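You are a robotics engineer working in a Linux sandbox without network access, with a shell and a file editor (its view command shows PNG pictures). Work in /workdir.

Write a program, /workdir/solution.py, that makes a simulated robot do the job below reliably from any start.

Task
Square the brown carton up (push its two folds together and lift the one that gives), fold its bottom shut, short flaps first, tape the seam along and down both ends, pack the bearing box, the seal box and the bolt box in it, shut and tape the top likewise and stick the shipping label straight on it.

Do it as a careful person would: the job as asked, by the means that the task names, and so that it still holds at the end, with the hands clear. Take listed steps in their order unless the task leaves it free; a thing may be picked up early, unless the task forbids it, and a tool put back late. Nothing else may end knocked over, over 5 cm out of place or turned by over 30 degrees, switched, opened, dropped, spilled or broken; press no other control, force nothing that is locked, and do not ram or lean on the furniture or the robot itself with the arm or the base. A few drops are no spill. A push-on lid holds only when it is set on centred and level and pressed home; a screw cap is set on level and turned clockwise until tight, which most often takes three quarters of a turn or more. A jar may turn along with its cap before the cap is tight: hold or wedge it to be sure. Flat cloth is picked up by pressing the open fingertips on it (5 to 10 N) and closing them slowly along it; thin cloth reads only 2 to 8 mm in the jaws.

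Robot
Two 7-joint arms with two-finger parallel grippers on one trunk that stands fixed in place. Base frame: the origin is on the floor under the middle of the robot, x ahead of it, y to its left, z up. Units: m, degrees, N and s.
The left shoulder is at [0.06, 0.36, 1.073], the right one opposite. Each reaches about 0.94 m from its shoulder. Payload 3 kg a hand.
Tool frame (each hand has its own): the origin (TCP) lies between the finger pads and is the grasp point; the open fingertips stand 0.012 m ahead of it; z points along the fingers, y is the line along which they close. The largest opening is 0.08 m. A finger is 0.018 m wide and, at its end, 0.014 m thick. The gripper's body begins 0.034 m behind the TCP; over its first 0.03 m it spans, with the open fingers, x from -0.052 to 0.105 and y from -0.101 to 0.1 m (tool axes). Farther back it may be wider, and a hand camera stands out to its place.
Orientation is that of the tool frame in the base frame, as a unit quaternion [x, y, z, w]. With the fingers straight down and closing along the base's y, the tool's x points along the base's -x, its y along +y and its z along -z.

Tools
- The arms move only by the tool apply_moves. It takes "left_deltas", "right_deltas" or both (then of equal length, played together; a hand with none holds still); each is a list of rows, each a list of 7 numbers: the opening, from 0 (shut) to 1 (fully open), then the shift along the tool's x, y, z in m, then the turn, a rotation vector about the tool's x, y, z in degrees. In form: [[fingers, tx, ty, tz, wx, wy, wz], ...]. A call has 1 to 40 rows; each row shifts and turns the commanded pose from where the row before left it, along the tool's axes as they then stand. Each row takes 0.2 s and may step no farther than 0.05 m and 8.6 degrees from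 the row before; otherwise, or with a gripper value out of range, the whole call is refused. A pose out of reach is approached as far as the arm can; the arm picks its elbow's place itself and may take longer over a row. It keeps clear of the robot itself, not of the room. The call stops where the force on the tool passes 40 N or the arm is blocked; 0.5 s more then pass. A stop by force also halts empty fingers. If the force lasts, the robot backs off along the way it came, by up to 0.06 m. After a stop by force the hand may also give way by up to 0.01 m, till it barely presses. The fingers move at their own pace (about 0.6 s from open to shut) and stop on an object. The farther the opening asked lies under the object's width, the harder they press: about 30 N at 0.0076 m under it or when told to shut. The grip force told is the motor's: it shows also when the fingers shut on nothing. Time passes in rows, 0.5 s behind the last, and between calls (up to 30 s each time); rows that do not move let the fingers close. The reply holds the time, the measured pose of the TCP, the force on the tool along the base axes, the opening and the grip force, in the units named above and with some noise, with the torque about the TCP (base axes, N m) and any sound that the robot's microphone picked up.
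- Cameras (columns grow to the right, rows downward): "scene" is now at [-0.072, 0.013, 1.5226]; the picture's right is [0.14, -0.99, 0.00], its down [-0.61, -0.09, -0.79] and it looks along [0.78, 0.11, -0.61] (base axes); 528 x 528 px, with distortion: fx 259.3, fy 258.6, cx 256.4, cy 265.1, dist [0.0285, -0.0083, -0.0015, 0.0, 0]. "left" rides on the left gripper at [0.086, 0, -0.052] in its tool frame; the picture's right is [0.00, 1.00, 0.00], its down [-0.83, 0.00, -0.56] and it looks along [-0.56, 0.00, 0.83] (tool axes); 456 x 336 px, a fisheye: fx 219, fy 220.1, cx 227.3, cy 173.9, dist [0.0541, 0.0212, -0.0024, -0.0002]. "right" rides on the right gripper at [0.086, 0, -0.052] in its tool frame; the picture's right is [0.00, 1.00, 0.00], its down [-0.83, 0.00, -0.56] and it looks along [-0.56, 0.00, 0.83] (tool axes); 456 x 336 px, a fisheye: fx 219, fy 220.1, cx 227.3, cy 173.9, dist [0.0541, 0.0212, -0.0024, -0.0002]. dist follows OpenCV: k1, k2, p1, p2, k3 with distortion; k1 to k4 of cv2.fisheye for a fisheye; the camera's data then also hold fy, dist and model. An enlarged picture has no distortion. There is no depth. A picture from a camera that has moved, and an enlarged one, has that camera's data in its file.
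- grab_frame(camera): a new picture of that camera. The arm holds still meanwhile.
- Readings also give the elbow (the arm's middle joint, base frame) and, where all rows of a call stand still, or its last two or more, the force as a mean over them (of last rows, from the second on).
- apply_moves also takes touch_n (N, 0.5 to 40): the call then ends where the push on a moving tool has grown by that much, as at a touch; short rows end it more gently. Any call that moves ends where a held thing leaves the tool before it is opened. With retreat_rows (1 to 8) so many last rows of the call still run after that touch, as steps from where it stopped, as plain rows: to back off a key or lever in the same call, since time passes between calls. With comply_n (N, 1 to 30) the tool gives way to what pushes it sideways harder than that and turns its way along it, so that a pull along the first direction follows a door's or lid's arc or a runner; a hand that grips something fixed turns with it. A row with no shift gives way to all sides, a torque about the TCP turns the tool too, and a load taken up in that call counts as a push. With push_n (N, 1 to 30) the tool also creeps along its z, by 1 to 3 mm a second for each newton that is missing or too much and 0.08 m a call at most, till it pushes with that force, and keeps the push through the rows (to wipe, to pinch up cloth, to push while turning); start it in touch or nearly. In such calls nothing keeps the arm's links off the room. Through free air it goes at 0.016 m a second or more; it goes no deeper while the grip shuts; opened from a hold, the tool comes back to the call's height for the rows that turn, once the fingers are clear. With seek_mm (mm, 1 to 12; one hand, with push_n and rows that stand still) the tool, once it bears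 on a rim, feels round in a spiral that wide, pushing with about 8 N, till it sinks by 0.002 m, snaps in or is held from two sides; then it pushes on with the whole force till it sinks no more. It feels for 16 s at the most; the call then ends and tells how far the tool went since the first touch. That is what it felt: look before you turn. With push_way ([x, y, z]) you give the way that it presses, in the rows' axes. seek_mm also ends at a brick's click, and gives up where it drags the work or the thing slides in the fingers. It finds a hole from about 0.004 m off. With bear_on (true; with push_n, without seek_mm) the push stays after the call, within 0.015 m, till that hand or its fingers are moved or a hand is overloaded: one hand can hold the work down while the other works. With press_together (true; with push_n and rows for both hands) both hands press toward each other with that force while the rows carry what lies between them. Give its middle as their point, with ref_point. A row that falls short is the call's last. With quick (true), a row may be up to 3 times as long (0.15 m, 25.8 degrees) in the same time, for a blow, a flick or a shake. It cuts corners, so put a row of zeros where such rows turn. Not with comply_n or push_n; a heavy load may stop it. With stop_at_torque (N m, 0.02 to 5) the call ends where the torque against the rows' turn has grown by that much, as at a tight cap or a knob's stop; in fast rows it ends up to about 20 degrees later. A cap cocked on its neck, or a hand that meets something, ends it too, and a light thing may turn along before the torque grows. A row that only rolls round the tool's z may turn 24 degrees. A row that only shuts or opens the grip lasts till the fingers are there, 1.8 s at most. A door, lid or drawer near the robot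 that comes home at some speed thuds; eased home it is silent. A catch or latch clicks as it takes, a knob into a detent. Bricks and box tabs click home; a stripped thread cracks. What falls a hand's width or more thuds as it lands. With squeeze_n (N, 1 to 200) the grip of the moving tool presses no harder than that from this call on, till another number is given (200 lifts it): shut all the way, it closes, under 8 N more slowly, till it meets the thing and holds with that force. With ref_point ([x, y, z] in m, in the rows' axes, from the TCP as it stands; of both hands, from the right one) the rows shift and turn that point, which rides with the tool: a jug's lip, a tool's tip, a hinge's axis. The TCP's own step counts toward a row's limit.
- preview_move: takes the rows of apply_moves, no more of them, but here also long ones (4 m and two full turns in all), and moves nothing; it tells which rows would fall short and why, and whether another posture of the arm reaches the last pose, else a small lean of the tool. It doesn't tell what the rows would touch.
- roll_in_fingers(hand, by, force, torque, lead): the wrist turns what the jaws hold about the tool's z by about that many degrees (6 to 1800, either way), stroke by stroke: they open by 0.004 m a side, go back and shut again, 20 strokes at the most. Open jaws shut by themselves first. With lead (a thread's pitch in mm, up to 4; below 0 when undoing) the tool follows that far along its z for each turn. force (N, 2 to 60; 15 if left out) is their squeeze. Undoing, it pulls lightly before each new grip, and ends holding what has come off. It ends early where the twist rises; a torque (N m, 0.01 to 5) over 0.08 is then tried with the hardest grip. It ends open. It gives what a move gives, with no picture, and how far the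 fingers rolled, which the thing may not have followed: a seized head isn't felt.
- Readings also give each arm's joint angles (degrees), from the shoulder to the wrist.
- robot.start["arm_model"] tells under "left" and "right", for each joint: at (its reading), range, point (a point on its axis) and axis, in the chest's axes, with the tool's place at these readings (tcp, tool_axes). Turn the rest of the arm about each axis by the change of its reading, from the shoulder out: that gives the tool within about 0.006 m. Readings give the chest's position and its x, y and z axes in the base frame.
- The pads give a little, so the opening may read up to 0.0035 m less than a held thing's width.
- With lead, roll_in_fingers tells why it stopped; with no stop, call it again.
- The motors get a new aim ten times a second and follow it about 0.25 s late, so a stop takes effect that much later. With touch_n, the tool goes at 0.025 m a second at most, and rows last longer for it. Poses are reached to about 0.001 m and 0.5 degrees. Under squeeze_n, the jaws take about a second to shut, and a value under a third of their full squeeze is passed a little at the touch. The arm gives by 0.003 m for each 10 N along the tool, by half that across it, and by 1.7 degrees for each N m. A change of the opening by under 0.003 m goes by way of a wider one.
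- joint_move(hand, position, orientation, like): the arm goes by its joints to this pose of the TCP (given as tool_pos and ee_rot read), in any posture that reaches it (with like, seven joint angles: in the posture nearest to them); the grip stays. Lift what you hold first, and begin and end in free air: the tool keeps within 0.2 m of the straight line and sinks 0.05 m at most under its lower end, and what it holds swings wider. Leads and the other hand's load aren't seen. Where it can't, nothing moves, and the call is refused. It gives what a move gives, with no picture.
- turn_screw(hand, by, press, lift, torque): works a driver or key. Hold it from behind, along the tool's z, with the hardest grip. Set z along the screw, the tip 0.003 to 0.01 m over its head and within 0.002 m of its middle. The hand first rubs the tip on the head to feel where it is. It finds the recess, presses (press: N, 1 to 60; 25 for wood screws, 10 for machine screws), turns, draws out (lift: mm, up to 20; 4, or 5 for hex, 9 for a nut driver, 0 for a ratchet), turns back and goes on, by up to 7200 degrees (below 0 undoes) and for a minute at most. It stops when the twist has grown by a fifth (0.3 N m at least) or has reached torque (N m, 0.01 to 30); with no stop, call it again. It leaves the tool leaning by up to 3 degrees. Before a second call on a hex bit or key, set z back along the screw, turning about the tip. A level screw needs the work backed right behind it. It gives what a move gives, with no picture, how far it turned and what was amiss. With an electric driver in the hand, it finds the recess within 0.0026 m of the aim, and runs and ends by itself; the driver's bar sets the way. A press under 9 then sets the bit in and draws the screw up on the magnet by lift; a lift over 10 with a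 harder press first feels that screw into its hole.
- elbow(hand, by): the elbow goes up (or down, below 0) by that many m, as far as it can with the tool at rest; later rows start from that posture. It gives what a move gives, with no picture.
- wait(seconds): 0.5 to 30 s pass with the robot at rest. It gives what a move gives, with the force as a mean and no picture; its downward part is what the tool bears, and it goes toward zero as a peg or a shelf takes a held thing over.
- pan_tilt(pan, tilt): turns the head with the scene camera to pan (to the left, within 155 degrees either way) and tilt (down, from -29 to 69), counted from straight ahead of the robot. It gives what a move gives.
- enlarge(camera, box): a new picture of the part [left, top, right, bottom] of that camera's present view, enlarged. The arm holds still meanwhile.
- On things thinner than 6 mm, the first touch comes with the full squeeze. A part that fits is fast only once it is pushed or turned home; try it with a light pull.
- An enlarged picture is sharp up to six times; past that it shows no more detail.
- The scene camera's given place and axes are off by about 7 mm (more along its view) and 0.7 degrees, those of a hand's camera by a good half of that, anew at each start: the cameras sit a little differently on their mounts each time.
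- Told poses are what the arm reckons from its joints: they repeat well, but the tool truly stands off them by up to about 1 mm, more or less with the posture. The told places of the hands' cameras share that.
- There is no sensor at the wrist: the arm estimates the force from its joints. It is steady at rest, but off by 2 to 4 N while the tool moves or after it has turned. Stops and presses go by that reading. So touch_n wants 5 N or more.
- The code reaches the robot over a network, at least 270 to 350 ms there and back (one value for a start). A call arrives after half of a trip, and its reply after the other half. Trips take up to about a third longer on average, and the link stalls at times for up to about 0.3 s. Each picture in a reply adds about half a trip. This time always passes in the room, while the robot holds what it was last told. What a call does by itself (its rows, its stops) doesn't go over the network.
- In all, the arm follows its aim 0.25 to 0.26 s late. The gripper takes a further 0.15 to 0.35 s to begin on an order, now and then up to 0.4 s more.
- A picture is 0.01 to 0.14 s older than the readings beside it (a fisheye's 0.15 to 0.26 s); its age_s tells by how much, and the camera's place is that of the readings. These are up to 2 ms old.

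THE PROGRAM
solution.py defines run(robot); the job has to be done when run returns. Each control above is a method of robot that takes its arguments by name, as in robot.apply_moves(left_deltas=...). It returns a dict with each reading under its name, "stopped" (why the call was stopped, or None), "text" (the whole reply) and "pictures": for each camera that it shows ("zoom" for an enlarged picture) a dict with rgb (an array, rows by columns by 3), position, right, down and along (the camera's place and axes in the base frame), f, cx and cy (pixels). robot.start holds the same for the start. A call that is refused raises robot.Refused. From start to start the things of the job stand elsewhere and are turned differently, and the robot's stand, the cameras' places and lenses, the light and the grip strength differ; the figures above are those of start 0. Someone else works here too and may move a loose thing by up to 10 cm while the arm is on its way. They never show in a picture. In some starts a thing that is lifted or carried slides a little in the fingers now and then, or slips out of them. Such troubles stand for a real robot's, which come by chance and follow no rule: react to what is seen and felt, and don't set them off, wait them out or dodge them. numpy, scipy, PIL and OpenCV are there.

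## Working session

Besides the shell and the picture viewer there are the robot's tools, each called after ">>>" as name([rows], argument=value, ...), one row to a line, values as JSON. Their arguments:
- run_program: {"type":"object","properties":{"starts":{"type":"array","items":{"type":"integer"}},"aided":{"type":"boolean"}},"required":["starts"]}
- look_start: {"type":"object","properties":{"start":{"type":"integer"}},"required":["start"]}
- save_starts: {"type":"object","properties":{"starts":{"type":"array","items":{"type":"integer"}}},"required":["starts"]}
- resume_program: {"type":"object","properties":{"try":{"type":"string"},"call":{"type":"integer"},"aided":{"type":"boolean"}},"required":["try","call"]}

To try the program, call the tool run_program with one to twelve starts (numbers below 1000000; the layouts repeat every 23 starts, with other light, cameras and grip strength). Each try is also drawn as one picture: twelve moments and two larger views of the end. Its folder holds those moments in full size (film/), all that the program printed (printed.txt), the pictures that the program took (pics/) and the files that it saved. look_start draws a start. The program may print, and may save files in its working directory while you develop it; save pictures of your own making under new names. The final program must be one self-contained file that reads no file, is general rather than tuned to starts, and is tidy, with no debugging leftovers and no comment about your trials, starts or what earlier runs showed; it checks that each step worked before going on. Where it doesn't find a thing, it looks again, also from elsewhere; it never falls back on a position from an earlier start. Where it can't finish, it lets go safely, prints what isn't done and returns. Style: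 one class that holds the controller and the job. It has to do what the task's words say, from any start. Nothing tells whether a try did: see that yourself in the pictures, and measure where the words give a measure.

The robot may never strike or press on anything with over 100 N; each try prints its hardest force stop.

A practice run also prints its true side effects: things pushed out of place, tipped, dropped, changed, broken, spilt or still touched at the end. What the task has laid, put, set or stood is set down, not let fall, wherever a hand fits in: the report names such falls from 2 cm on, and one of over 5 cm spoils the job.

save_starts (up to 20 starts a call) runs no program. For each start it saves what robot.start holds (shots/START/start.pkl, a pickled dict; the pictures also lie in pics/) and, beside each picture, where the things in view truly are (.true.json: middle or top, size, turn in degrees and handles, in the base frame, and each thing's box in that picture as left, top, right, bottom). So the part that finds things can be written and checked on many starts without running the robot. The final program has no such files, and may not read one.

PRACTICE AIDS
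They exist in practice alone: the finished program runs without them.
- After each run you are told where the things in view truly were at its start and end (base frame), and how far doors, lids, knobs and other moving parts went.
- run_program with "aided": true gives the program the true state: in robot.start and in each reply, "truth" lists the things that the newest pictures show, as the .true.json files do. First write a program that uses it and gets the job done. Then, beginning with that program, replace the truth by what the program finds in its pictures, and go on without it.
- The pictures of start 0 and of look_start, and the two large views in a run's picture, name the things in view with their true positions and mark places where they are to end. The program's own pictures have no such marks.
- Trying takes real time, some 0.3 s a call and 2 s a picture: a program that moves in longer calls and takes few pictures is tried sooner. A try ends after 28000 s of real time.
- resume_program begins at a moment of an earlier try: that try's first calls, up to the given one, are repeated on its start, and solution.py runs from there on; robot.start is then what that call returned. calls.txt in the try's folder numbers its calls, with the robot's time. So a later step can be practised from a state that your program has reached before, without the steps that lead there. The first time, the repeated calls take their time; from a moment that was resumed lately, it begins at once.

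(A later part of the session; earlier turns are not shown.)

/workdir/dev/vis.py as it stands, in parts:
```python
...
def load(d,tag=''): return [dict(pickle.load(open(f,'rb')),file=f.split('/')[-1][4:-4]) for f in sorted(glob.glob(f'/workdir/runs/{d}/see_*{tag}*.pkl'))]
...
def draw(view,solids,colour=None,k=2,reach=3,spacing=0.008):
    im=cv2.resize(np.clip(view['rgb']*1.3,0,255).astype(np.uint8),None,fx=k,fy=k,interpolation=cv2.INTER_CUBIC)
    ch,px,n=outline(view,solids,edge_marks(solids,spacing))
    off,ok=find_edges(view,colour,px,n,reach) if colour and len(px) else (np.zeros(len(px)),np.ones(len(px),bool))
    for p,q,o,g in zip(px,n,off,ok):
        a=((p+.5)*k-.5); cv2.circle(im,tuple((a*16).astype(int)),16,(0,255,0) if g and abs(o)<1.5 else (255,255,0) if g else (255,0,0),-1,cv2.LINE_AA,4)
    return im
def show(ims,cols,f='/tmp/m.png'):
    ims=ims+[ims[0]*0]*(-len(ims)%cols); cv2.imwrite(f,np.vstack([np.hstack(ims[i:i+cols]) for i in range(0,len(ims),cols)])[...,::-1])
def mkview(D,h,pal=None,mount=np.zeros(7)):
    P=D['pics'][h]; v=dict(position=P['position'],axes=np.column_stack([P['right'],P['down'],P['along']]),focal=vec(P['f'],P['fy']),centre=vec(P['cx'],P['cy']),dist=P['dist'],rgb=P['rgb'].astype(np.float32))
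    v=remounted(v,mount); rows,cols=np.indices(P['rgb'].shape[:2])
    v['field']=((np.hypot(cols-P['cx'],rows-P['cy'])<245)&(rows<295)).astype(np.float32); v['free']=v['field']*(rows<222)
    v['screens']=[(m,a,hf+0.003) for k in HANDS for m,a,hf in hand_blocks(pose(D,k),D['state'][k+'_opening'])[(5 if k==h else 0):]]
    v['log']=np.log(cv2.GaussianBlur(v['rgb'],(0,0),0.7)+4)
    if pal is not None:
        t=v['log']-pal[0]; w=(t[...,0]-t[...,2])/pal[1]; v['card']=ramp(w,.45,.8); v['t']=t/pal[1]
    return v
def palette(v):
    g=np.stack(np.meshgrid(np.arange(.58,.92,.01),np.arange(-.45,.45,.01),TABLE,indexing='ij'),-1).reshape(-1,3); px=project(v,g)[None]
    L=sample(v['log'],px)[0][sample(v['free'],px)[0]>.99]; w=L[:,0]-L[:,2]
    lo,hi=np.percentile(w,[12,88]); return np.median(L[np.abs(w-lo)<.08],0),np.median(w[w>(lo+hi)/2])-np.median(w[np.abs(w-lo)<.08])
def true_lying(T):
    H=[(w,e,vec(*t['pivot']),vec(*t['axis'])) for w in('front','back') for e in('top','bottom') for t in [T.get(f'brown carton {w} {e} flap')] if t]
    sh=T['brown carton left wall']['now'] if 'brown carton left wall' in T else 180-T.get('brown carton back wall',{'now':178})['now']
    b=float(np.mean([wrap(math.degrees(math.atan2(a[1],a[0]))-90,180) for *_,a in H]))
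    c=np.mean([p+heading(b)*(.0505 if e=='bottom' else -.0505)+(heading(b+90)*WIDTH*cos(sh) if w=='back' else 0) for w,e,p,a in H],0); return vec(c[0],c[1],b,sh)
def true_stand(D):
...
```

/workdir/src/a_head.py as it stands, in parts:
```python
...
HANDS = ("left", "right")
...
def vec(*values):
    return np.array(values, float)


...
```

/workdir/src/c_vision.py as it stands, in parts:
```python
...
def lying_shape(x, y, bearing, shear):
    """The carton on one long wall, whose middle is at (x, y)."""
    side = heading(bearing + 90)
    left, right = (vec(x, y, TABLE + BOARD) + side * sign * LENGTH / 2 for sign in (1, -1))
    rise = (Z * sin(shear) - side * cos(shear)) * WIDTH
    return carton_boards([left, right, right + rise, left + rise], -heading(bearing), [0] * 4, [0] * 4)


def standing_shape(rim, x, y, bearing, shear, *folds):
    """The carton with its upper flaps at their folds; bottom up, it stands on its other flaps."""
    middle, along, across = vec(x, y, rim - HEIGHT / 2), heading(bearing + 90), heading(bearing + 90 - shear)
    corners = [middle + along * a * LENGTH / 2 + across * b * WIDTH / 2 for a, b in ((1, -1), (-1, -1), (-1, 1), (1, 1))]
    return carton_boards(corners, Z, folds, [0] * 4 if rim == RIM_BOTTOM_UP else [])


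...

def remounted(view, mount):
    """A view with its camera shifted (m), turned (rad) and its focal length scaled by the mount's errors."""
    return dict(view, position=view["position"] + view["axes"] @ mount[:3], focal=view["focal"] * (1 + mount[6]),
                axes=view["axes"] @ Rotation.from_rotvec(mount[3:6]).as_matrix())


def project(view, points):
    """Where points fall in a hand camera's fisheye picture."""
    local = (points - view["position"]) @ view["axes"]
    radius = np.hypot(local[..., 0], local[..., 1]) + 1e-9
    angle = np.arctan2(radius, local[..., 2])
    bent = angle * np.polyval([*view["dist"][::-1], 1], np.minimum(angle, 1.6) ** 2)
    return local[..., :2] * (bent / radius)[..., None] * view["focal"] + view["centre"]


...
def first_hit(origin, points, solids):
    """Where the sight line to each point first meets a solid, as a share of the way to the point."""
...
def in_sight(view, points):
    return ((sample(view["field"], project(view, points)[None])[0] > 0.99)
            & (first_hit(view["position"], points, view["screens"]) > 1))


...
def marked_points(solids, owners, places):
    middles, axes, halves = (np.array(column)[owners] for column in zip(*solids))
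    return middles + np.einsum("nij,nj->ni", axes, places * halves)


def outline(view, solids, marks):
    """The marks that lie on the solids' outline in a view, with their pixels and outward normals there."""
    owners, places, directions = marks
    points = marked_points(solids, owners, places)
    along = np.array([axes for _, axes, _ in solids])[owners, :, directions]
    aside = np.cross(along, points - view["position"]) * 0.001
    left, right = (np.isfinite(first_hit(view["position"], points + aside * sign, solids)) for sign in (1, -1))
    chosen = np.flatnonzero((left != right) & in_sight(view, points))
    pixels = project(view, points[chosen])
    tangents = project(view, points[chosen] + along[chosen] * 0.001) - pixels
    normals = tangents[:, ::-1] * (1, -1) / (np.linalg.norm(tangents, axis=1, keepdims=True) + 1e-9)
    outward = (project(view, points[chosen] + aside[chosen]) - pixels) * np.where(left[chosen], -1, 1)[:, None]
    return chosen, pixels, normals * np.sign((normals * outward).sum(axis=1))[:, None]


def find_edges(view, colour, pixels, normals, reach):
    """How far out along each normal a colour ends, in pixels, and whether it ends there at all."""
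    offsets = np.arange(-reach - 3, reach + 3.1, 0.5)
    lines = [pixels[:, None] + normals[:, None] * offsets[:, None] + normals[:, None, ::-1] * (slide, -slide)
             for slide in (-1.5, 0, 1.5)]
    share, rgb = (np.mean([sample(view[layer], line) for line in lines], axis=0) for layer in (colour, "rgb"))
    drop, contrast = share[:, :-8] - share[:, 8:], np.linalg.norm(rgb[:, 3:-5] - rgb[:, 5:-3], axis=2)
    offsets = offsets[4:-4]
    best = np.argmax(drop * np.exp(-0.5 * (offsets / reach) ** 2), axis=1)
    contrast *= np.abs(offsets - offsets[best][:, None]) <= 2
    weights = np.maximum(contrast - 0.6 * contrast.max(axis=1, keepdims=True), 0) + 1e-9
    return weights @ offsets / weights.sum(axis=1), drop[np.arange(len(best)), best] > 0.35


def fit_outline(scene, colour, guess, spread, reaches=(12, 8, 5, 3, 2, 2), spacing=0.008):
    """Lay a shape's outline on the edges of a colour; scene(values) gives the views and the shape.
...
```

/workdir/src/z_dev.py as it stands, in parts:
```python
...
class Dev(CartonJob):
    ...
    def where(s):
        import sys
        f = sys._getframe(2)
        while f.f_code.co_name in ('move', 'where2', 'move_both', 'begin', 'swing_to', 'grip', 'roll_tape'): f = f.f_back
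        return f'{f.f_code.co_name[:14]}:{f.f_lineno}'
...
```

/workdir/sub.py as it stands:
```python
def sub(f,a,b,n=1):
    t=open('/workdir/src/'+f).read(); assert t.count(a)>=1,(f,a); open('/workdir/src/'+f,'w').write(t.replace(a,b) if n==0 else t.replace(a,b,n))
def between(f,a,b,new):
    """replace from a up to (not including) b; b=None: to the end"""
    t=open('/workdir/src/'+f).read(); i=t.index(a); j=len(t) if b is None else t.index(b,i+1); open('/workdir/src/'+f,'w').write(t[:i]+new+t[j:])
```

>>> run_program(starts=[0,1,2,3,9], aided=true)

```text
start 0: the program ran to its end; ended at 22 s after 17 calls; force stops 0; side effects: none; picture: runs/060_start0/film.png
truly, at the start (base frame, m): brown carton middle [0.674, 0.072, 0.742], turned -89.0 degrees; bearing box middle [0.608, 0.341, 0.752], turned -78.0 degrees; brown carton inside top [0.63, 0.071, 0.818], turned -89.0 degrees; seal box middle [0.603, 0.251, 0.75], turned -85.0 degrees; bolt box middle [0.924, 0.163, 0.757], turned -101.0 degrees; shipping label middle [0.768, 0.316, 0.815], turned -56.0 degrees; brown carton back bottom flap middle [0.589, -0.08, 0.751], turned to 0.0 degrees (shut 90.0, open 0.0); brown carton back wall middle [0.678, -0.078, 0.751], turned to 178.0 degrees (shut 90.0, open 0.0); brown carton front bottom flap middle [0.585, 0.07, 0.742], turned to 0.0 degrees (shut 90.0, open 0.0); brown carton left bottom flap middle [0.589, 0.1, 0.748], turned to 0.0 degrees (shut 90.0, open 0.0); brown carton back top flap middle [0.766, -0.076, 0.751], turned to 0.0 degrees (shut 90.0, open 0.0); label feeder middle [0.79, 0.331, 0.777], turned -56.0 degrees; brown carton left wall middle [0.673, 0.102, 0.748], turned to 2.0 degrees (shut 90.0, open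 0.0); brown carton front top flap middle [0.763, 0.074, 0.742], turned to 0.0 degrees (shut 90.0, open 0.0); brown carton left top flap middle [0.758, 0.104, 0.748], turned to 0.0 degrees (shut 90.0, open 0.0)
truly, at the end (base frame, m): bearing box middle [0.608, 0.341, 0.752], turned -78.0 degrees; brown carton inside top [0.63, 0.071, 0.818], turned -89.0 degrees; seal box middle [0.603, 0.251, 0.75], turned -85.0 degrees; bolt box middle [0.924, 0.163, 0.757], turned -101.0 degrees; shipping label middle [0.768, 0.316, 0.815], turned -56.0 degrees; brown carton left wall middle [0.673, 0.102, 0.748], turned to 2.0 degrees (shut 90.0, open 0.0); brown carton left bottom flap middle [0.589, 0.1, 0.748], turned to 0.0 degrees (shut 90.0, open 0.0); brown carton left top flap middle [0.758, 0.104, 0.748], turned to 0.0 degrees (shut 90.0, open 0.0); brown carton back wall middle [0.678, -0.078, 0.751], turned to 178.0 degrees (shut 90.0, open 0.0); brown carton front bottom flap middle [0.585, 0.07, 0.742], turned to 0.0 degrees (shut 90.0, open 0.0); brown carton back bottom flap middle [0.589, -0.08, 0.751], turned to 0.0 degrees (shut 90.0, open 0.0); brown carton front top flap middle [0.763, 0.074, 0.742], turned to 0.0 degrees (shut 90.0, open 0.0); brown carton back top flap middle [0.766, -0.076, 0.751], turned to 0.0 degrees (shut 90.0, open 0.0); label feeder middle [0.79, 0.331, 0.777], turned -56.0 degrees; blue tape gun middle [0.858, -0.371, 0.769], turned 1.0 degrees
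truly, parts that move: brown carton back bottom flap turns from 90 (shut) to 0 (open) degrees: 0 at the start, 0 to 0 on the way, 0 at the end; brown carton back wall turns from 90 (shut) to 0 (open) degrees: 178 at the start, 178 to 178 on the way, 178 at the end; brown carton front bottom flap turns from 90 (shut) to 0 (open) degrees: 0 at the start, 0 to 0 on the way, 0 at the end; brown carton left bottom flap turns from 90 (shut) to 0 (open) degrees: 0 at the start, 0 to 0 on the way, 0 at the end; brown carton back top flap turns from 90 (shut) to 0 (open) degrees: 0 at the start, 0 to 0 on the way, 0 at the end; brown carton left wall turns from 90 (shut) to 0 (open) degrees: 2 at the start, 2 to 2 on the way, 2 at the end; brown carton front top flap turns from 90 (shut) to 0 (open) degrees: 0 at the start, 0 to 0 on the way, 0 at the end; brown carton left top flap turns from 90 (shut) to 0 (open) degrees: 0 at the start, 0 to 0 on the way, 0 at the end

start 1: the program ran to its end; ended at 24 s after 17 calls; force stops 0; side effects: none; picture: runs/060_start1/film.png
truly, at the start (base frame, m): brown carton middle [0.667, 0.076, 0.742], turned -89.0 degrees; bearing box middle [0.609, 0.339, 0.752], turned -65.0 degrees; brown carton inside top [0.622, 0.076, 0.818], turned -89.0 degrees; seal box middle [0.66, 0.25, 0.75], turned -120.0 degrees; bolt box middle [0.894, 0.222, 0.757], turned -91.0 degrees; shipping label middle [0.788, 0.394, 0.815], turned -128.0 degrees; brown carton back wall middle [0.669, -0.074, 0.751], turned to 178.0 degrees (shut 90.0, open 0.0); brown carton back bottom flap middle [0.581, -0.075, 0.751], turned to 0.0 degrees (shut 90.0, open 0.0); brown carton back top flap middle [0.758, -0.072, 0.751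], turned to 0.0 degrees (shut 90.0, open 0.0); blue tape gun middle [0.802, -0.325, 0.769], turned 36.0 degrees; brown carton left bottom flap middle [0.582, 0.105, 0.748], turned to 0.0 degrees (shut 90.0, open 0.0); label feeder middle [0.809, 0.378, 0.777], turned -128.0 degrees; brown carton front bottom flap middle [0.578, 0.075, 0.742], turned to 0.0 degrees (shut 90.0, open 0.0); brown carton left wall middle [0.667, 0.106, 0.748], turned to 2.0 degrees (shut 90.0, open 0.0); brown carton front top flap middle [0.756, 0.078, 0.742], turned to 0.0 degrees (shut 90.0, open 0.0); brown carton left top flap middle [0.751, 0.108, 0.748], turned to 0.0 degrees (shut 90.0, open 0.0)
truly, at the end (base frame, m): bearing box middle [0.609, 0.339, 0.752], turned -65.0 degrees; brown carton inside top [0.622, 0.076, 0.818], turned -89.0 degrees; seal box middle [0.66, 0.25, 0.75], turned -120.0 degrees; bolt box middle [0.894, 0.222, 0.757], turned -91.0 degrees; shipping label middle [0.788, 0.394, 0.815], turned -128.0 degrees; brown carton left wall middle [0.667, 0.106, 0.748], turned to 2.0 degrees (shut 90.0, open 0.0); brown carton left bottom flap middle [0.582, 0.105, 0.748], turned to 0.0 degrees (shut 90.0, open 0.0); brown carton left top flap middle [0.751, 0.108, 0.748], turned to 0.0 degrees (shut 90.0, open 0.0); brown carton back wall middle [0.669, -0.074, 0.751], turned to 178.0 degrees (shut 90.0, open 0.0); brown carton front bottom flap middle [0.578, 0.075, 0.742], turned to 0.0 degrees (shut 90.0, open 0.0); brown carton front top flap middle [0.756, 0.078, 0.742], turned to 0.0 degrees (shut 90.0, open 0.0); brown carton back bottom flap middle [0.581, -0.075, 0.751], turned to 0.0 degrees (shut 90.0, open 0.0); blue tape gun middle [0.802, -0.325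, 0.769], turned 36.0 degrees; brown carton back top flap middle [0.758, -0.072, 0.751], turned to 0.0 degrees (shut 90.0, open 0.0); label feeder middle [0.809, 0.378, 0.777], turned -128.0 degrees
truly, parts that move: brown carton back wall turns from 90 (shut) to 0 (open) degrees: 178 at the start, 178 to 178 on the way, 178 at the end; brown carton back bottom flap turns from 90 (shut) to 0 (open) degrees: 0 at the start, 0 to 0 on the way, 0 at the end; brown carton back top flap turns from 90 (shut) to 0 (open) degrees: 0 at the start, 0 to 0 on the way, 0 at the end; brown carton left bottom flap turns from 90 (shut) to 0 (open) degrees: 0 at the start, 0 to 0 on the way, 0 at the end; brown carton front bottom flap turns from 90 (shut) to 0 (open) degrees: 0 at the start, 0 to 0 on the way, 0 at the end; brown carton left wall turns from 90 (shut) to 0 (open) degrees: 2 at the start, 2 to 2 on the way, 2 at the end; brown carton front top flap turns from 90 (shut) to 0 (open) degrees: 0 at the start, 0 to 0 on the way, 0 at the end; brown carton left top flap turns from 90 (shut) to 0 (open) degrees: 0 at the start, 0 to 0 on the way, 0 at the end

start 2: the program ran to its end; ended at 22 s after 17 calls; force stops 0; side effects: none; picture: runs/060_start2/film.png
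truly, at the start (base frame, m): bearing box middle [0.654, 0.356, 0.752], turned -101.0 degrees; brown carton inside top [0.698, 0.035, 0.818], turned -102.0 degrees; seal box middle [0.601, 0.225, 0.75], turned -121.0 degrees; bolt box middle [0.922, 0.173, 0.757], turned -86.0 degrees; shipping label middle [0.788, 0.367, 0.815], turned -62.0 degrees; brown carton back bottom flap middle [0.625, -0.103, 0.751], turned to 0.0 degrees (shut 90.0, open 0.0); brown carton right bottom flap middle [0.623, -0.133, 0.744], turned to -0.0 degrees (shut 90.0, open 0.0); brown carton back wall middle [0.712, -0.121, 0.751], turned to 178.0 degrees (shut 90.0, open 0.0); brown carton front bottom flap middle [0.655, 0.044, 0.742], turned to 0.0 degrees (shut 90.0, open 0.0); brown carton back top flap middle [0.799, -0.139, 0.751], turned to 0.0 degrees (shut 90.0, open 0.0); brown carton left bottom flap middle [0.665, 0.073, 0.748], turned to 0.0 degrees (shut 90.0, open 0.0); brown carton left wall middle [0.748, 0.056, 0.748], turned to 2.0 degrees (shut 90.0, open 0.0)
truly, at the end (base frame, m): bearing box middle [0.654, 0.356, 0.752], turned -101.0 degrees; brown carton inside top [0.698, 0.035, 0.818], turned -102.0 degrees; seal box middle [0.601, 0.225, 0.75], turned -121.0 degrees; bolt box middle [0.922, 0.173, 0.757], turned -86.0 degrees; shipping label middle [0.788, 0.367, 0.815], turned -62.0 degrees; brown carton left bottom flap middle [0.665, 0.073, 0.748], turned to 0.0 degrees (shut 90.0, open 0.0); brown carton back wall middle [0.712, -0.121, 0.751], turned to 178.0 degrees (shut 90.0, open 0.0); brown carton back bottom flap middle [0.625, -0.103, 0.751], turned to 0.0 degrees (shut 90.0, open 0.0); brown carton front bottom flap middle [0.655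, 0.044, 0.742], turned to 0.0 degrees (shut 90.0, open 0.0); brown carton left wall middle [0.748, 0.056, 0.748], turned to 2.0 degrees (shut 90.0, open 0.0); brown carton back top flap middle [0.799, -0.139, 0.751], turned to 0.0 degrees (shut 90.0, open 0.0); brown carton left top flap middle [0.831, 0.038, 0.748], turned to 0.0 degrees (shut 90.0, open 0.0); brown carton front top flap middle [0.829, 0.008, 0.742], turned to 0.0 degrees (shut 90.0, open 0.0); blue tape gun middle [0.837, -0.391, 0.769], turned 3.0 degrees; label feeder middle [0.811, 0.38, 0.777], turned -62.0 degrees
truly, parts that move: brown carton back bottom flap turns from 90 (shut) to 0 (open) degrees: 0 at the start, 0 to 0 on the way, 0 at the end; brown carton right bottom flap turns from 90 (shut) to 0 (open) degrees: -0 at the start, -0 to -0 on the way, -0 at the end; brown carton back wall turns from 90 (shut) to 0 (open) degrees: 178 at the start, 178 to 178 on the way, 178 at the end; brown carton front bottom flap turns from 90 (shut) to 0 (open) degrees: 0 at the start, 0 to 0 on the way, 0 at the end; brown carton back top flap turns from 90 (shut) to 0 (open) degrees: 0 at the start, 0 to 0 on the way, 0 at the end; brown carton left bottom flap turns from 90 (shut) to 0 (open) degrees: 0 at the start, 0 to 0 on the way, 0 at the end; brown carton left wall turns from 90 (shut) to 0 (open) degrees: 2 at the start, 2 to 2 on the way, 2 at the end; brown carton left top flap turns from 90 (shut) to 0 (open) degrees: 0 at the start, 0 to 0 on the way, 0 at the end

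start 3: the program ran to its end; ended at 24 s after 17 calls; force stops 0; side effects: none; picture: runs/060_start3/film.png
truly, at the start (base frame, m): bearing box middle [0.669, 0.358, 0.752], turned -86.0 degrees; brown carton inside top [0.631, 0.051, 0.818], turned -98.0 degrees; seal box middle [0.623, 0.212, 0.75], turned -89.0 degrees; bolt box middle [0.901, 0.151, 0.757], turned -84.0 degrees; shipping label middle [0.76, 0.255, 0.815], turned -98.0 degrees; brown carton back bottom flap middle [0.568, -0.091, 0.751], turned to 0.0 degrees (shut 90.0, open 0.0); brown carton back wall middle [0.656, -0.103, 0.751], turned to 178.0 degrees (shut 90.0, open 0.0); brown carton front bottom flap middle [0.587, 0.057, 0.742], turned to 0.0 degrees (shut 90.0, open 0.0); brown carton left bottom flap middle [0.595, 0.086, 0.748], turned to 0.0 degrees (shut 90.0, open 0.0); brown carton back top flap middle [0.744, -0.115, 0.751], turned to 0.0 degrees (shut 90.0, open 0.0); brown carton left wall middle [0.679, 0.075, 0.748], turned to 2.0 degrees (shut 90.0, open 0.0); brown carton front top flap middle [0.764, 0.034, 0.742], turned to 0.0 degrees (shut 90.0, open 0.0); brown carton left top flap middle [0.764, 0.064, 0.748], turned to 0.0 degrees (shut 90.0, open 0.0); blue tape gun middle [0.781, -0.34, 0.769], turned 10.0 degrees
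truly, at the end (base frame, m): bearing box middle [0.669, 0.358, 0.752], turned -86.0 degrees; brown carton inside top [0.631, 0.051, 0.818], turned -98.0 degrees; seal box middle [0.623, 0.212, 0.75], turned -89.0 degrees; bolt box middle [0.901, 0.151, 0.757], turned -84.0 degrees; shipping label middle [0.76, 0.255, 0.815], turned -98.0 degrees; brown carton left wall middle [0.679, 0.075, 0.748], turned to 2.0 degrees (shut 90.0, open 0.0); brown carton back wall middle [0.656, -0.103, 0.751], turned to 178.0 degrees (shut 90.0, open 0.0); brown carton left bottom flap middle [0.595, 0.086, 0.748], turned to 0.0 degrees (shut 90.0, open 0.0); label feeder middle [0.786, 0.251, 0.777], turned -98.0 degrees; brown carton back top flap middle [0.744, -0.115, 0.751], turned to 0.0 degrees (shut 90.0, open 0.0); brown carton left top flap middle [0.764, 0.064, 0.748], turned to 0.0 degrees (shut 90.0, open 0.0); brown carton front bottom flap middle [0.587, 0.057, 0.742], turned to 0.0 degrees (shut 90.0, open 0.0); brown carton back bottom flap middle [0.568, -0.091, 0.751], turned to 0.0 degrees (shut 90.0, open 0.0); blue tape gun middle [0.781, -0.34, 0.769], turned 10.0 degrees; brown carton front top flap middle [0.764, 0.034, 0.742], turned to 0.0 degrees (shut 90.0, open 0.0)
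truly, parts that move: brown carton back bottom flap turns from 90 (shut) to 0 (open) degrees: 0 at the start, 0 to 0 on the way, 0 at the end; brown carton back wall turns from 90 (shut) to 0 (open) degrees: 178 at the start, 178 to 178 on the way, 178 at the end; brown carton front bottom flap turns from 90 (shut) to 0 (open) degrees: 0 at the start, 0 to 0 on the way, 0 at the end; brown carton left bottom flap turns from 90 (shut) to 0 (open) degrees: 0 at the start, 0 to 0 on the way, 0 at the end; brown carton back top flap turns from 90 (shut) to 0 (open) degrees: 0 at the start, 0 to 0 on the way, 0 at the end; brown carton left wall turns from 90 (shut) to 0 (open) degrees: 2 at the start, 2 to 2 on the way, 2 at the end; brown carton front top flap turns from 90 (shut) to 0 (open) degrees: 0 at the start, 0 to 0 on the way, 0 at the end; brown carton left top flap turns from 90 (shut) to 0 (open) degrees: 0 at the start, 0 to 0 on the way, 0 at the end

start 9: the program ran to its end; ended at 24 s after 17 calls; force stops 0; side effects: none; picture: runs/060_start9/film.png
truly, at the start (base frame, m): bearing box middle [0.65, 0.34, 0.752], turned -93.0 degrees; brown carton inside top [0.685, 0.06, 0.818], turned -90.0 degrees; seal box middle [0.66, 0.24, 0.75], turned -86.0 degrees; bolt box middle [0.91, 0.175, 0.757], turned -93.0 degrees; shipping label middle [0.815, 0.335, 0.815], turned -90.0 degrees; brown carton back bottom flap middle [0.641, -0.09, 0.751], turned to 0.0 degrees (shut 90.0, open 0.0); brown carton right bottom flap middle [0.645, -0.12, 0.744], turned to -0.0 degrees (shut 90.0, open 0.0); brown carton front bottom flap middle [0.641, 0.06, 0.742], turned to 0.0 degrees (shut 90.0, open 0.0); brown carton left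 bottom flap middle [0.645, 0.09, 0.748], turned to 0.0 degrees (shut 90.0, open 0.0); brown carton back wall middle [0.73, -0.09, 0.751], turned to 178.0 degrees (shut 90.0, open 0.0); brown carton left wall middle [0.73, 0.09, 0.748], turned to 2.0 degrees (shut 90.0, open 0.0); brown carton back top flap middle [0.819, -0.09, 0.751], turned to 0.0 degrees (shut 90.0, open 0.0); brown carton front top flap middle [0.819, 0.06, 0.742], turned to 0.0 degrees (shut 90.0, open 0.0); brown carton left top flap middle [0.815, 0.09, 0.748], turned to 0.0 degrees (shut 90.0, open 0.0); blue tape gun middle [0.754, -0.356, 0.769], turned 10.0 degrees
truly, at the end (base frame, m): bearing box middle [0.65, 0.34, 0.752], turned -93.0 degrees; brown carton inside top [0.685, 0.06, 0.818], turned -90.0 degrees; seal box middle [0.66, 0.24, 0.75], turned -86.0 degrees; bolt box middle [0.91, 0.175, 0.757], turned -93.0 degrees; shipping label middle [0.815, 0.335, 0.815], turned -90.0 degrees; brown carton left bottom flap middle [0.645, 0.09, 0.748], turned to 0.0 degrees (shut 90.0, open 0.0); brown carton left wall middle [0.73, 0.09, 0.748], turned to 2.0 degrees (shut 90.0, open 0.0); brown carton back bottom flap middle [0.641, -0.09, 0.751], turned to 0.0 degrees (shut 90.0, open 0.0); brown carton front bottom flap middle [0.641, 0.06, 0.742], turned to 0.0 degrees (shut 90.0, open 0.0); brown carton back wall middle [0.73, -0.09, 0.751], turned to 178.0 degrees (shut 90.0, open 0.0); blue tape gun middle [0.754, -0.356, 0.769], turned 10.0 degrees; brown carton left top flap middle [0.815, 0.09, 0.748], turned to 0.0 degrees (shut 90.0, open 0.0); brown carton back top flap middle [0.819, -0.09, 0.751], turned to 0.0 degrees (shut 90.0, open 0.0); brown carton front top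 flap middle [0.819, 0.06, 0.742], turned to 0.0 degrees (shut 90.0, open 0.0); label feeder middle [0.841, 0.335, 0.777], turned -90.0 degrees
truly, parts that move: brown carton back bottom flap turns from 90 (shut) to 0 (open) degrees: 0 at the start, 0 to 0 on the way, 0 at the end; brown carton right bottom flap turns from 90 (shut) to 0 (open) degrees: -0 at the start, -0 to -0 on the way, -0 at the end; brown carton front bottom flap turns from 90 (shut) to 0 (open) degrees: 0 at the start, 0 to 0 on the way, 0 at the end; brown carton left bottom flap turns from 90 (shut) to 0 (open) degrees: 0 at the start, 0 to 0 on the way, 0 at the end; brown carton back wall turns from 90 (shut) to 0 (open) degrees: 178 at the start, 178 to 178 on the way, 178 at the end; brown carton left wall turns from 90 (shut) to 0 (open) degrees: 2 at the start, 2 to 2 on the way, 2 at the end; brown carton back top flap turns from 90 (shut) to 0 (open) degrees: 0 at the start, 0 to 0 on the way, 0 at the end; brown carton front top flap turns from 90 (shut) to 0 (open) degrees: 0 at the start, 0 to 0 on the way, 0 at the end
```

```bash
cd /workdir; cat > /tmp/v3.py <<'E'
exec(open('/workdir/dev/vis.py').read())
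def rem(v,m):
    v=remounted(v,m); return dict(v,centre=v['centre']+m[7:9],dist=v['dist']+vec(m[9],0,0,0),focal=v['focal']*(1,1+m[10]))
out={}
for st in (0,1,2,3,9):
    R=load(f'060_start{st}'); pal={h:palette(mkview(R[0],h)) for h in HANDS}; T=true_lying(R[0]['truth'])
    for tag,use,lens in (('6  ',range(5),[1e-6]*5),('7  ',range(5),[.01,1e-6,1e-6,1e-6,1e-6]),('11 ',range(5),[.01,2,2,.01,.003])):
        V=[(i,mkview(R[k],h,pal[h])) for k in use for i,h in enumerate(HANDS)]; t=time.time()
        sp=[.003]*3+[.007]*3+lens
        p,a=fit_outline(lambda v:([rem(w,v[3+11*i:14+11*i]) for i,w in V],lying_shape(*v[:3],2)),'card',[*T[:3]+(.004,.004,1),*[0]*22],[.02,.02,5,*sp,*sp],spacing=.012)
        e=((p[:3]-T[:3])*(1000,1000,1)).round(1); k=vec(1e3,1e3,1e3,57.3,57.3,57.3,100,1,1,100,100)
        print(st,tag,e,'%.2f'%a,*[str((p[3+11*i:14+11*i]*k).round(1)[:int(tag)]).replace('  ',' ') for i in(0,1)]); out[st,int(tag)]=p[3:].reshape(2,11)
pickle.dump(out,open('/tmp/mounts.pkl','wb')); print(time.time()-t)
E
python3 /tmp/v3.py
```

```text
0 6   [-0.6 -0.2  0.1] 0.94 [-2.1 1.2 -0.7 0.1 0.1 -0.6] [ 1.8 -1.4 1.1 -0.3 0.1 0.1]
0 7   [-0.5 -0.3  0. ] 0.95 [-1.9 1.2 -0.8 0.1 0.1 -0.6 0. ] [ 0.7 -1.2 -3.7 -0.3 0.2 0.2 1.2]
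0 11  [-0.9  0.1  0.1] 0.95 [-2.5 1.7 -1.9 -0.4 0.1 -0.6 1.1 0.1 1.8 -2.2 -0.6] [ 1.1 -0.8 -2.9 0.3 0.  0.1 1.5 -0.8 -2.1 -1.5 -0.4]
1 6   [ 1.6  0.8 -0.4] 0.93 [ 1.7 4.1 -3.7 -0.1 -0.  0.4] [ 0.4 -5.4 -0.9 -0.5 -0.  0.1]
1 7   [ 1.6  0.8 -0.4] 0.93 [ 1.3 4.3 -5.9 -0.1 0.  0.4 0.6] [-0.4 -6.1 -5.6 -0.6 0.1 0.2 1.2]
1 11  [ 1.5  1.3 -0.4] 0.95 [ 2.1 4.3 -5.8 -0.4 0.  0.4 1.7 0.5 1.2 -3.8 -0.6] [-0.1 -5.7 -5.2 -0.3 0.  0.2 1.5 -0.1 -1. -2.2 -0.3]
2 6   [ 0.9  0.5 -0.2] 0.95 [ 6.5 -0.4 -0.1 -0. -0. -0.5] [-0.2 1.2 4.9 -0.5 0.1 -0.2]
2 7   [ 0.9  0.5 -0.2] 0.96 [ 6.7 -0.4 -0.7 -0. -0. -0.5 0.1] [-0.4 1.  1.4 -0.6 0.1 -0.2 0.9]
2 11  [ 0.8  0.5 -0.2] 0.98 [ 6.2 -0.2 -1.1 -0.2 -0.1 -0.5 0.8 -0.6 0.7 -2.3 -0.3] [ 0.5 1.3 3.8 -0.4 0. -0.1 1.2 -0.1 -0.6 -3.3 -0.4]
3 6   [ 1.5  0.1 -0.2] 0.96 [ 4.8 -6.  9.6 -0.3 0.2 -0.4] [-0.5 -2.5 1.1 -0.7 -0.  0.1]
3 7   [ 1.5 -0.  -0.2] 0.95 [ 5.2 -5.8 7.1 -0.3 0.1 -0.4 0.6] [-1.3 -2.4 -2.1 -0.7 0.1 0.1 0.9]
3 11  [ 1.3  0.1 -0.2] 0.97 [ 5.4 -5.8 6.8 -0.1 -0.2 -0.4 1.3 -1. -0.8 -2.2 -0.4] [-1.4 -1.8 -1.1 -0.4 -0.1 0.1 1.2 -1. -1.2 -2.2 -0.5]
9 6   [ 1.7  0.  -0.1] 0.96 [-0.7 -1.4 0.7 -0.5 -0.3 0.2] [-3.4 -5.5 1.4 -0.  0.7 -0.1]
9 7   [ 1.9  0.  -0.1] 0.96 [-0.7 -1.3 0.1 -0.5 -0.2 0.2 0.2] [-3.8 -5.6 -2.9 -0.1 0.8 -0.1 1. ]
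9 11  [ 2.   0.1 -0.1] 0.97 [-1. -1.3 0.8 -0.5 -0.2 0.2 0.7 0.  0.2 -2. -0.3] [-3.5 -5.3 -2.2 0.2 0.2 -0.1 1.3 -2. -0.9 -1.5 -0.4]
1.0752050876617432
```

```bash
cd /workdir && cat >> dev/vis.py <<'E'
def rem(v,m):
    v=remounted(v,m[:7]); return dict(v,centre=v['centre']+m[7:9],dist=v['dist']+vec(m[9],0,0,0),focal=v['focal']*(1,1+m[10])) if len(m)>7 else v
RUNS={0:['058_start0'],1:['058_start1'],2:['058_start2'],3:['058_start3'],9:['056_start9','057_start9']}
E
cat > /tmp/v4.py <<'E'
exec(open('/workdir/dev/vis.py').read())
M=pickle.load(open('/tmp/mounts.pkl','rb'))
for st,ds in RUNS.items():
    pal={h:palette(mkview(load(f'060_start{st}')[0],h)) for h in HANDS}; R=[D for d in ds for D in load(d,'stand')]
    for n in (6,7,11):
        E=[]
        for D in R[::2]:
            T=true_stand(D)
            if T is None: continue
            V=[rem(mkview(D,h,pal[h]),M[st,n][HANDS.index(h)]) for h in D['pics']]; rim=D['job']['rim']
            g=np.where(np.isnan(T),vec(0,0,0,0,*D['job']['folds']),T)
            p,a=fit_outline(lambda v:(V,standing_shape(rim,*v)),'card',g+(.003,-.003,1,0,0,0,0,0),(.02,.02,5,3,8,8,8,8),reaches=(6,4,3,2,2))
            E.append([*((p-g)*(1000,1000,1,1,1,1,1,1)),a])
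        E=np.array(E); print(st,n,'mean',E.mean(0)[:3].round(1),'sd',E.std(0)[:3].round(1),'max',np.abs(E).max(0)[:8].round(1),'agree %.2f %.2f'%(E[:,8].mean(),E[:,8].min()))
E
time python3 /tmp/v4.py
```

```text
0 6 mean [-0.1  0.5 -0.5] sd [0.3 0.4 0.5] max [0.4 0.9 1.  2.1 0.8 0.6 0.5 0.6] agree 0.90 0.87
0 7 mean [ 0.   0.6 -0.6] sd [0.3 0.6 0.7] max [0.4 1.2 1.2 2.  1.  0.6 0.5 0.5] agree 0.90 0.87
0 11 mean [ 0.   0.6 -0.7] sd [0.2 0.5 0.8] max [0.3 1.1 1.5 1.6 0.9 0.7 0.8 0.2] agree 0.88 0.84
1 6 mean [ 0.9  0.8 -0.2] sd [0.4 0.5 0.3] max [ 1.6  1.9  0.9  3.   3.7  6.1  5.1 11.1] agree 0.79 0.64
1 7 mean [ 1.1  0.9 -0.2] sd [0.4 0.6 0.3] max [1.7 1.9 0.9 3.1 3.6 6.1 4.7 8.8] agree 0.78 0.65
1 11 mean [ 1.3  0.8 -0.4] sd [0.6 0.7 0.5] max [ 2.   2.1  1.3  3.8  2.2  5.4  5.7 10.6] agree 0.76 0.61
2 6 mean [ 1.1  0.7 -0.1] sd [0.5 0.4 0.3] max [1.8 1.3 0.9 3.  5.5 6.2 3.9 1. ] agree 0.79 0.64
2 7 mean [ 1.3  0.8 -0.2] sd [0.5 0.4 0.3] max [1.9 1.4 1.  3.1 5.2 6.2 3.8 4.1] agree 0.79 0.64
2 11 mean [ 1.2  0.9 -0.3] sd [0.6 0.4 0.3] max [1.9 1.7 1.1 3.5 5.3 6.1 3.9 4.7] agree 0.78 0.64
3 6 mean [ 1.6  0.7 -0.4] sd [0.3 0.5 0.5] max [2.  1.4 1.3 2.4 2.5 3.2 3.1 1.4] agree 0.82 0.70
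3 7 mean [ 1.8  0.8 -0.4] sd [0.2 0.5 0.5] max [2.1 1.6 1.3 2.3 2.2 3.1 3.1 1.4] agree 0.81 0.70
3 11 mean [ 1.8  0.8 -0.5] sd [0.3 0.5 0.6] max [2.2 1.7 1.5 2.3 1.7 3.2 3.4 1.5] agree 0.81 0.69
9 6 mean [ 1.8  0.4 -0.3] sd [0.6 0.6 0.4] max [ 2.7  1.3  1.3  3.2 19.   5.9  4.5  6.6] agree 0.78 0.65
9 7 mean [ 2.1  0.5 -0.4] sd [0.6 0.6 0.4] max [ 2.9  1.4  1.4  3.2 19.   6.   4.1  9.1] agree 0.78 0.65
9 11 mean [ 2.3  0.4 -0.4] sd [0.7 0.5 0.5] max [ 3.3  1.4  1.7  3.6 18.8  5.6  5.7  5.7] agree 0.77 0.62
real	0m24.527s
user	0m23.618s
sys	0m0.279s
```

```bash
cd /workdir && python3 - <<'E'
from sub import *
between('c_vision.py','def outline(','def find_edges','''def outline(view, solids, marks):
    """The marks that lie on the solids' outline in a view, with their pixels and outward normals there."""
    def covered(rays):
        return np.isfinite(first_hit(view["position"], rays, solids))

    owners, places, directions = marks
    points = marked_points(solids, owners, places)
    along = np.array([axes for _, axes, _ in solids])[owners, :, directions]
    aside = np.cross(along, points - view["position"]) * 0.001
    left, right = covered(points + aside), covered(points - aside)
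    aside[left] *= -1
    chosen = np.flatnonzero((left != right) & ~covered(points + aside * 16) & in_sight(view, points))
    pixels = project(view, points[chosen])
    tangents = project(view, points[chosen] + along[chosen] * 0.001) - pixels
    normals = tangents[:, ::-1] * (1, -1) / (np.linalg.norm(tangents, axis=1, keepdims=True) + 1e-9)
    outward = project(view, points[chosen] + aside[chosen]) - pixels
    return chosen, pixels, normals * np.sign((normals * outward).sum(axis=1))[:, None]


''')
between('c_vision.py','def remounted','def project','''def remounted(view, mount):
    """A view with its camera shifted (m) and turned (rad) by the errors of its mount."""
    return dict(view, position=view["position"] + view["axes"] @ mount[:3],
                axes=view["axes"] @ Rotation.from_rotvec(mount[3:]).as_matrix())


''')
t=open('dev/vis.py').read()
t=t.replace('mount=np.zeros(7)','mount=np.zeros(6)'); t=t[:t.index('def rem(')]+"def rem(v,m): return remounted(v,m[:6])\n"+t[t.index('RUNS='):]
open('dev/vis.py','w').write(t)
E
cat > /tmp/v4.py <<'E'
exec(open('/workdir/dev/vis.py').read())
M=pickle.load(open('/tmp/mounts.pkl','rb')); A=[]
for st,ds in RUNS.items():
    pal={h:palette(mkview(load(f'060_start{st}')[0],h)) for h in HANDS}; R=[D for d in ds for D in load(d,'stand')]
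    for D in R:
        T=true_stand(D)
        if T is None: continue
        V=[rem(mkview(D,h,pal[h]),M[st,6][HANDS.index(h)]) for h in D['pics']]; rim=D['job']['rim']
        g=np.where(np.isnan(T),vec(0,0,0,0,*D['job']['folds']),T)
        p,a=fit_outline(lambda v:(V,standing_shape(rim,*v)),'card',g+(.003,-.003,1,0,0,0,0,0),(.02,.02,5,3,8,8,8,8),reaches=(6,4,3,2,2))
        A.append((a,st,D['file'],g[2:].round(),((p-g)*(1000,1000,1,1,1,1,1,1)).round(1),[draw(v,standing_shape(rim,*p),'card')[150:600,150:750] for v in V]))
A.sort(key=lambda a:a[0]); print(np.round([a[0] for a in A],2))
for a in A[:8]: print(round(a[0],2),*a[1:5])
show([i for k in (0,1,3) for i in A[k][5]],3)
E
time python3 /tmp/v4.py
```

```text
[0.63 0.63 0.64 0.65 0.65 0.65 0.66 0.66 0.66 0.67 0.67 0.67 0.68 0.7  0.7  0.7  0.7  0.7  0.71 0.71 0.71 0.71 0.72 0.73 0.73 0.73 0.73 0.74 0.74 0.74 0.74 0.74 0.75
 0.77 0.77 0.77 0.78 0.78 0.79 0.83 0.84 0.85 0.85 0.85 0.86 0.86 0.87 0.87 0.87 0.88 0.88 0.88 0.88 0.88 0.89 0.89 0.89 0.89 0.9  0.9  0.9  0.9  0.9  0.9  0.91 0.93
 0.93 0.94 0.95 0.96 0.96 0.96 0.97 0.98 0.98 1.   1.   1.  ]
0.63 2 024_stand [  1.  90. -16. -16. -36. -37.] [ 1.3  1.2  0.1 -2.4  0.  -0.1 -0.6  0.4]
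0.63 1 015_stand [ 90.  90. -38. -38. -36. -36.] [ 1.5  0.7  0.1 -2.  -0.4  1.3  3.6  1.2]
0.64 1 024_stand [  1.  90. -19. -12. -36. -36.] [ 1.   1.2 -0.5 -2.7 -0.5  0.5 -0.2  0.5]
0.65 3 015_stand [ 90.  90. -39. -39. -37. -37.] [ 1.7  0.5 -0.1 -2.3 -0.9  0.1 -0.5  1.4]
0.65 2 013_stand [ -1.  90.   0.  -0. -36. -37.] [ 1.1  1.5 -0.1 -2.5  0.4  0.8 -0.8  0.2]
0.65 9 012_stand [ 89.  90. -38. -38.   0.   0.] [ 1.5  1.1 -0.1 -2.5 -1.3  0.8  0.9  0.3]
0.66 1 013_stand [ -1.  90.   0.  -0. -36. -37.] [ 0.9  1.8  0.1 -2.7  0.2  1.1 -0.5  0.8]
0.66 9 025_stand [  2.  90. -15. -16.  64.  64.] [  2.    0.7  -0.4  -2.2   0.1   0.1 -11.1   1.3]
real	0m22.918s
user	0m22.579s
sys	0m0.452s
```

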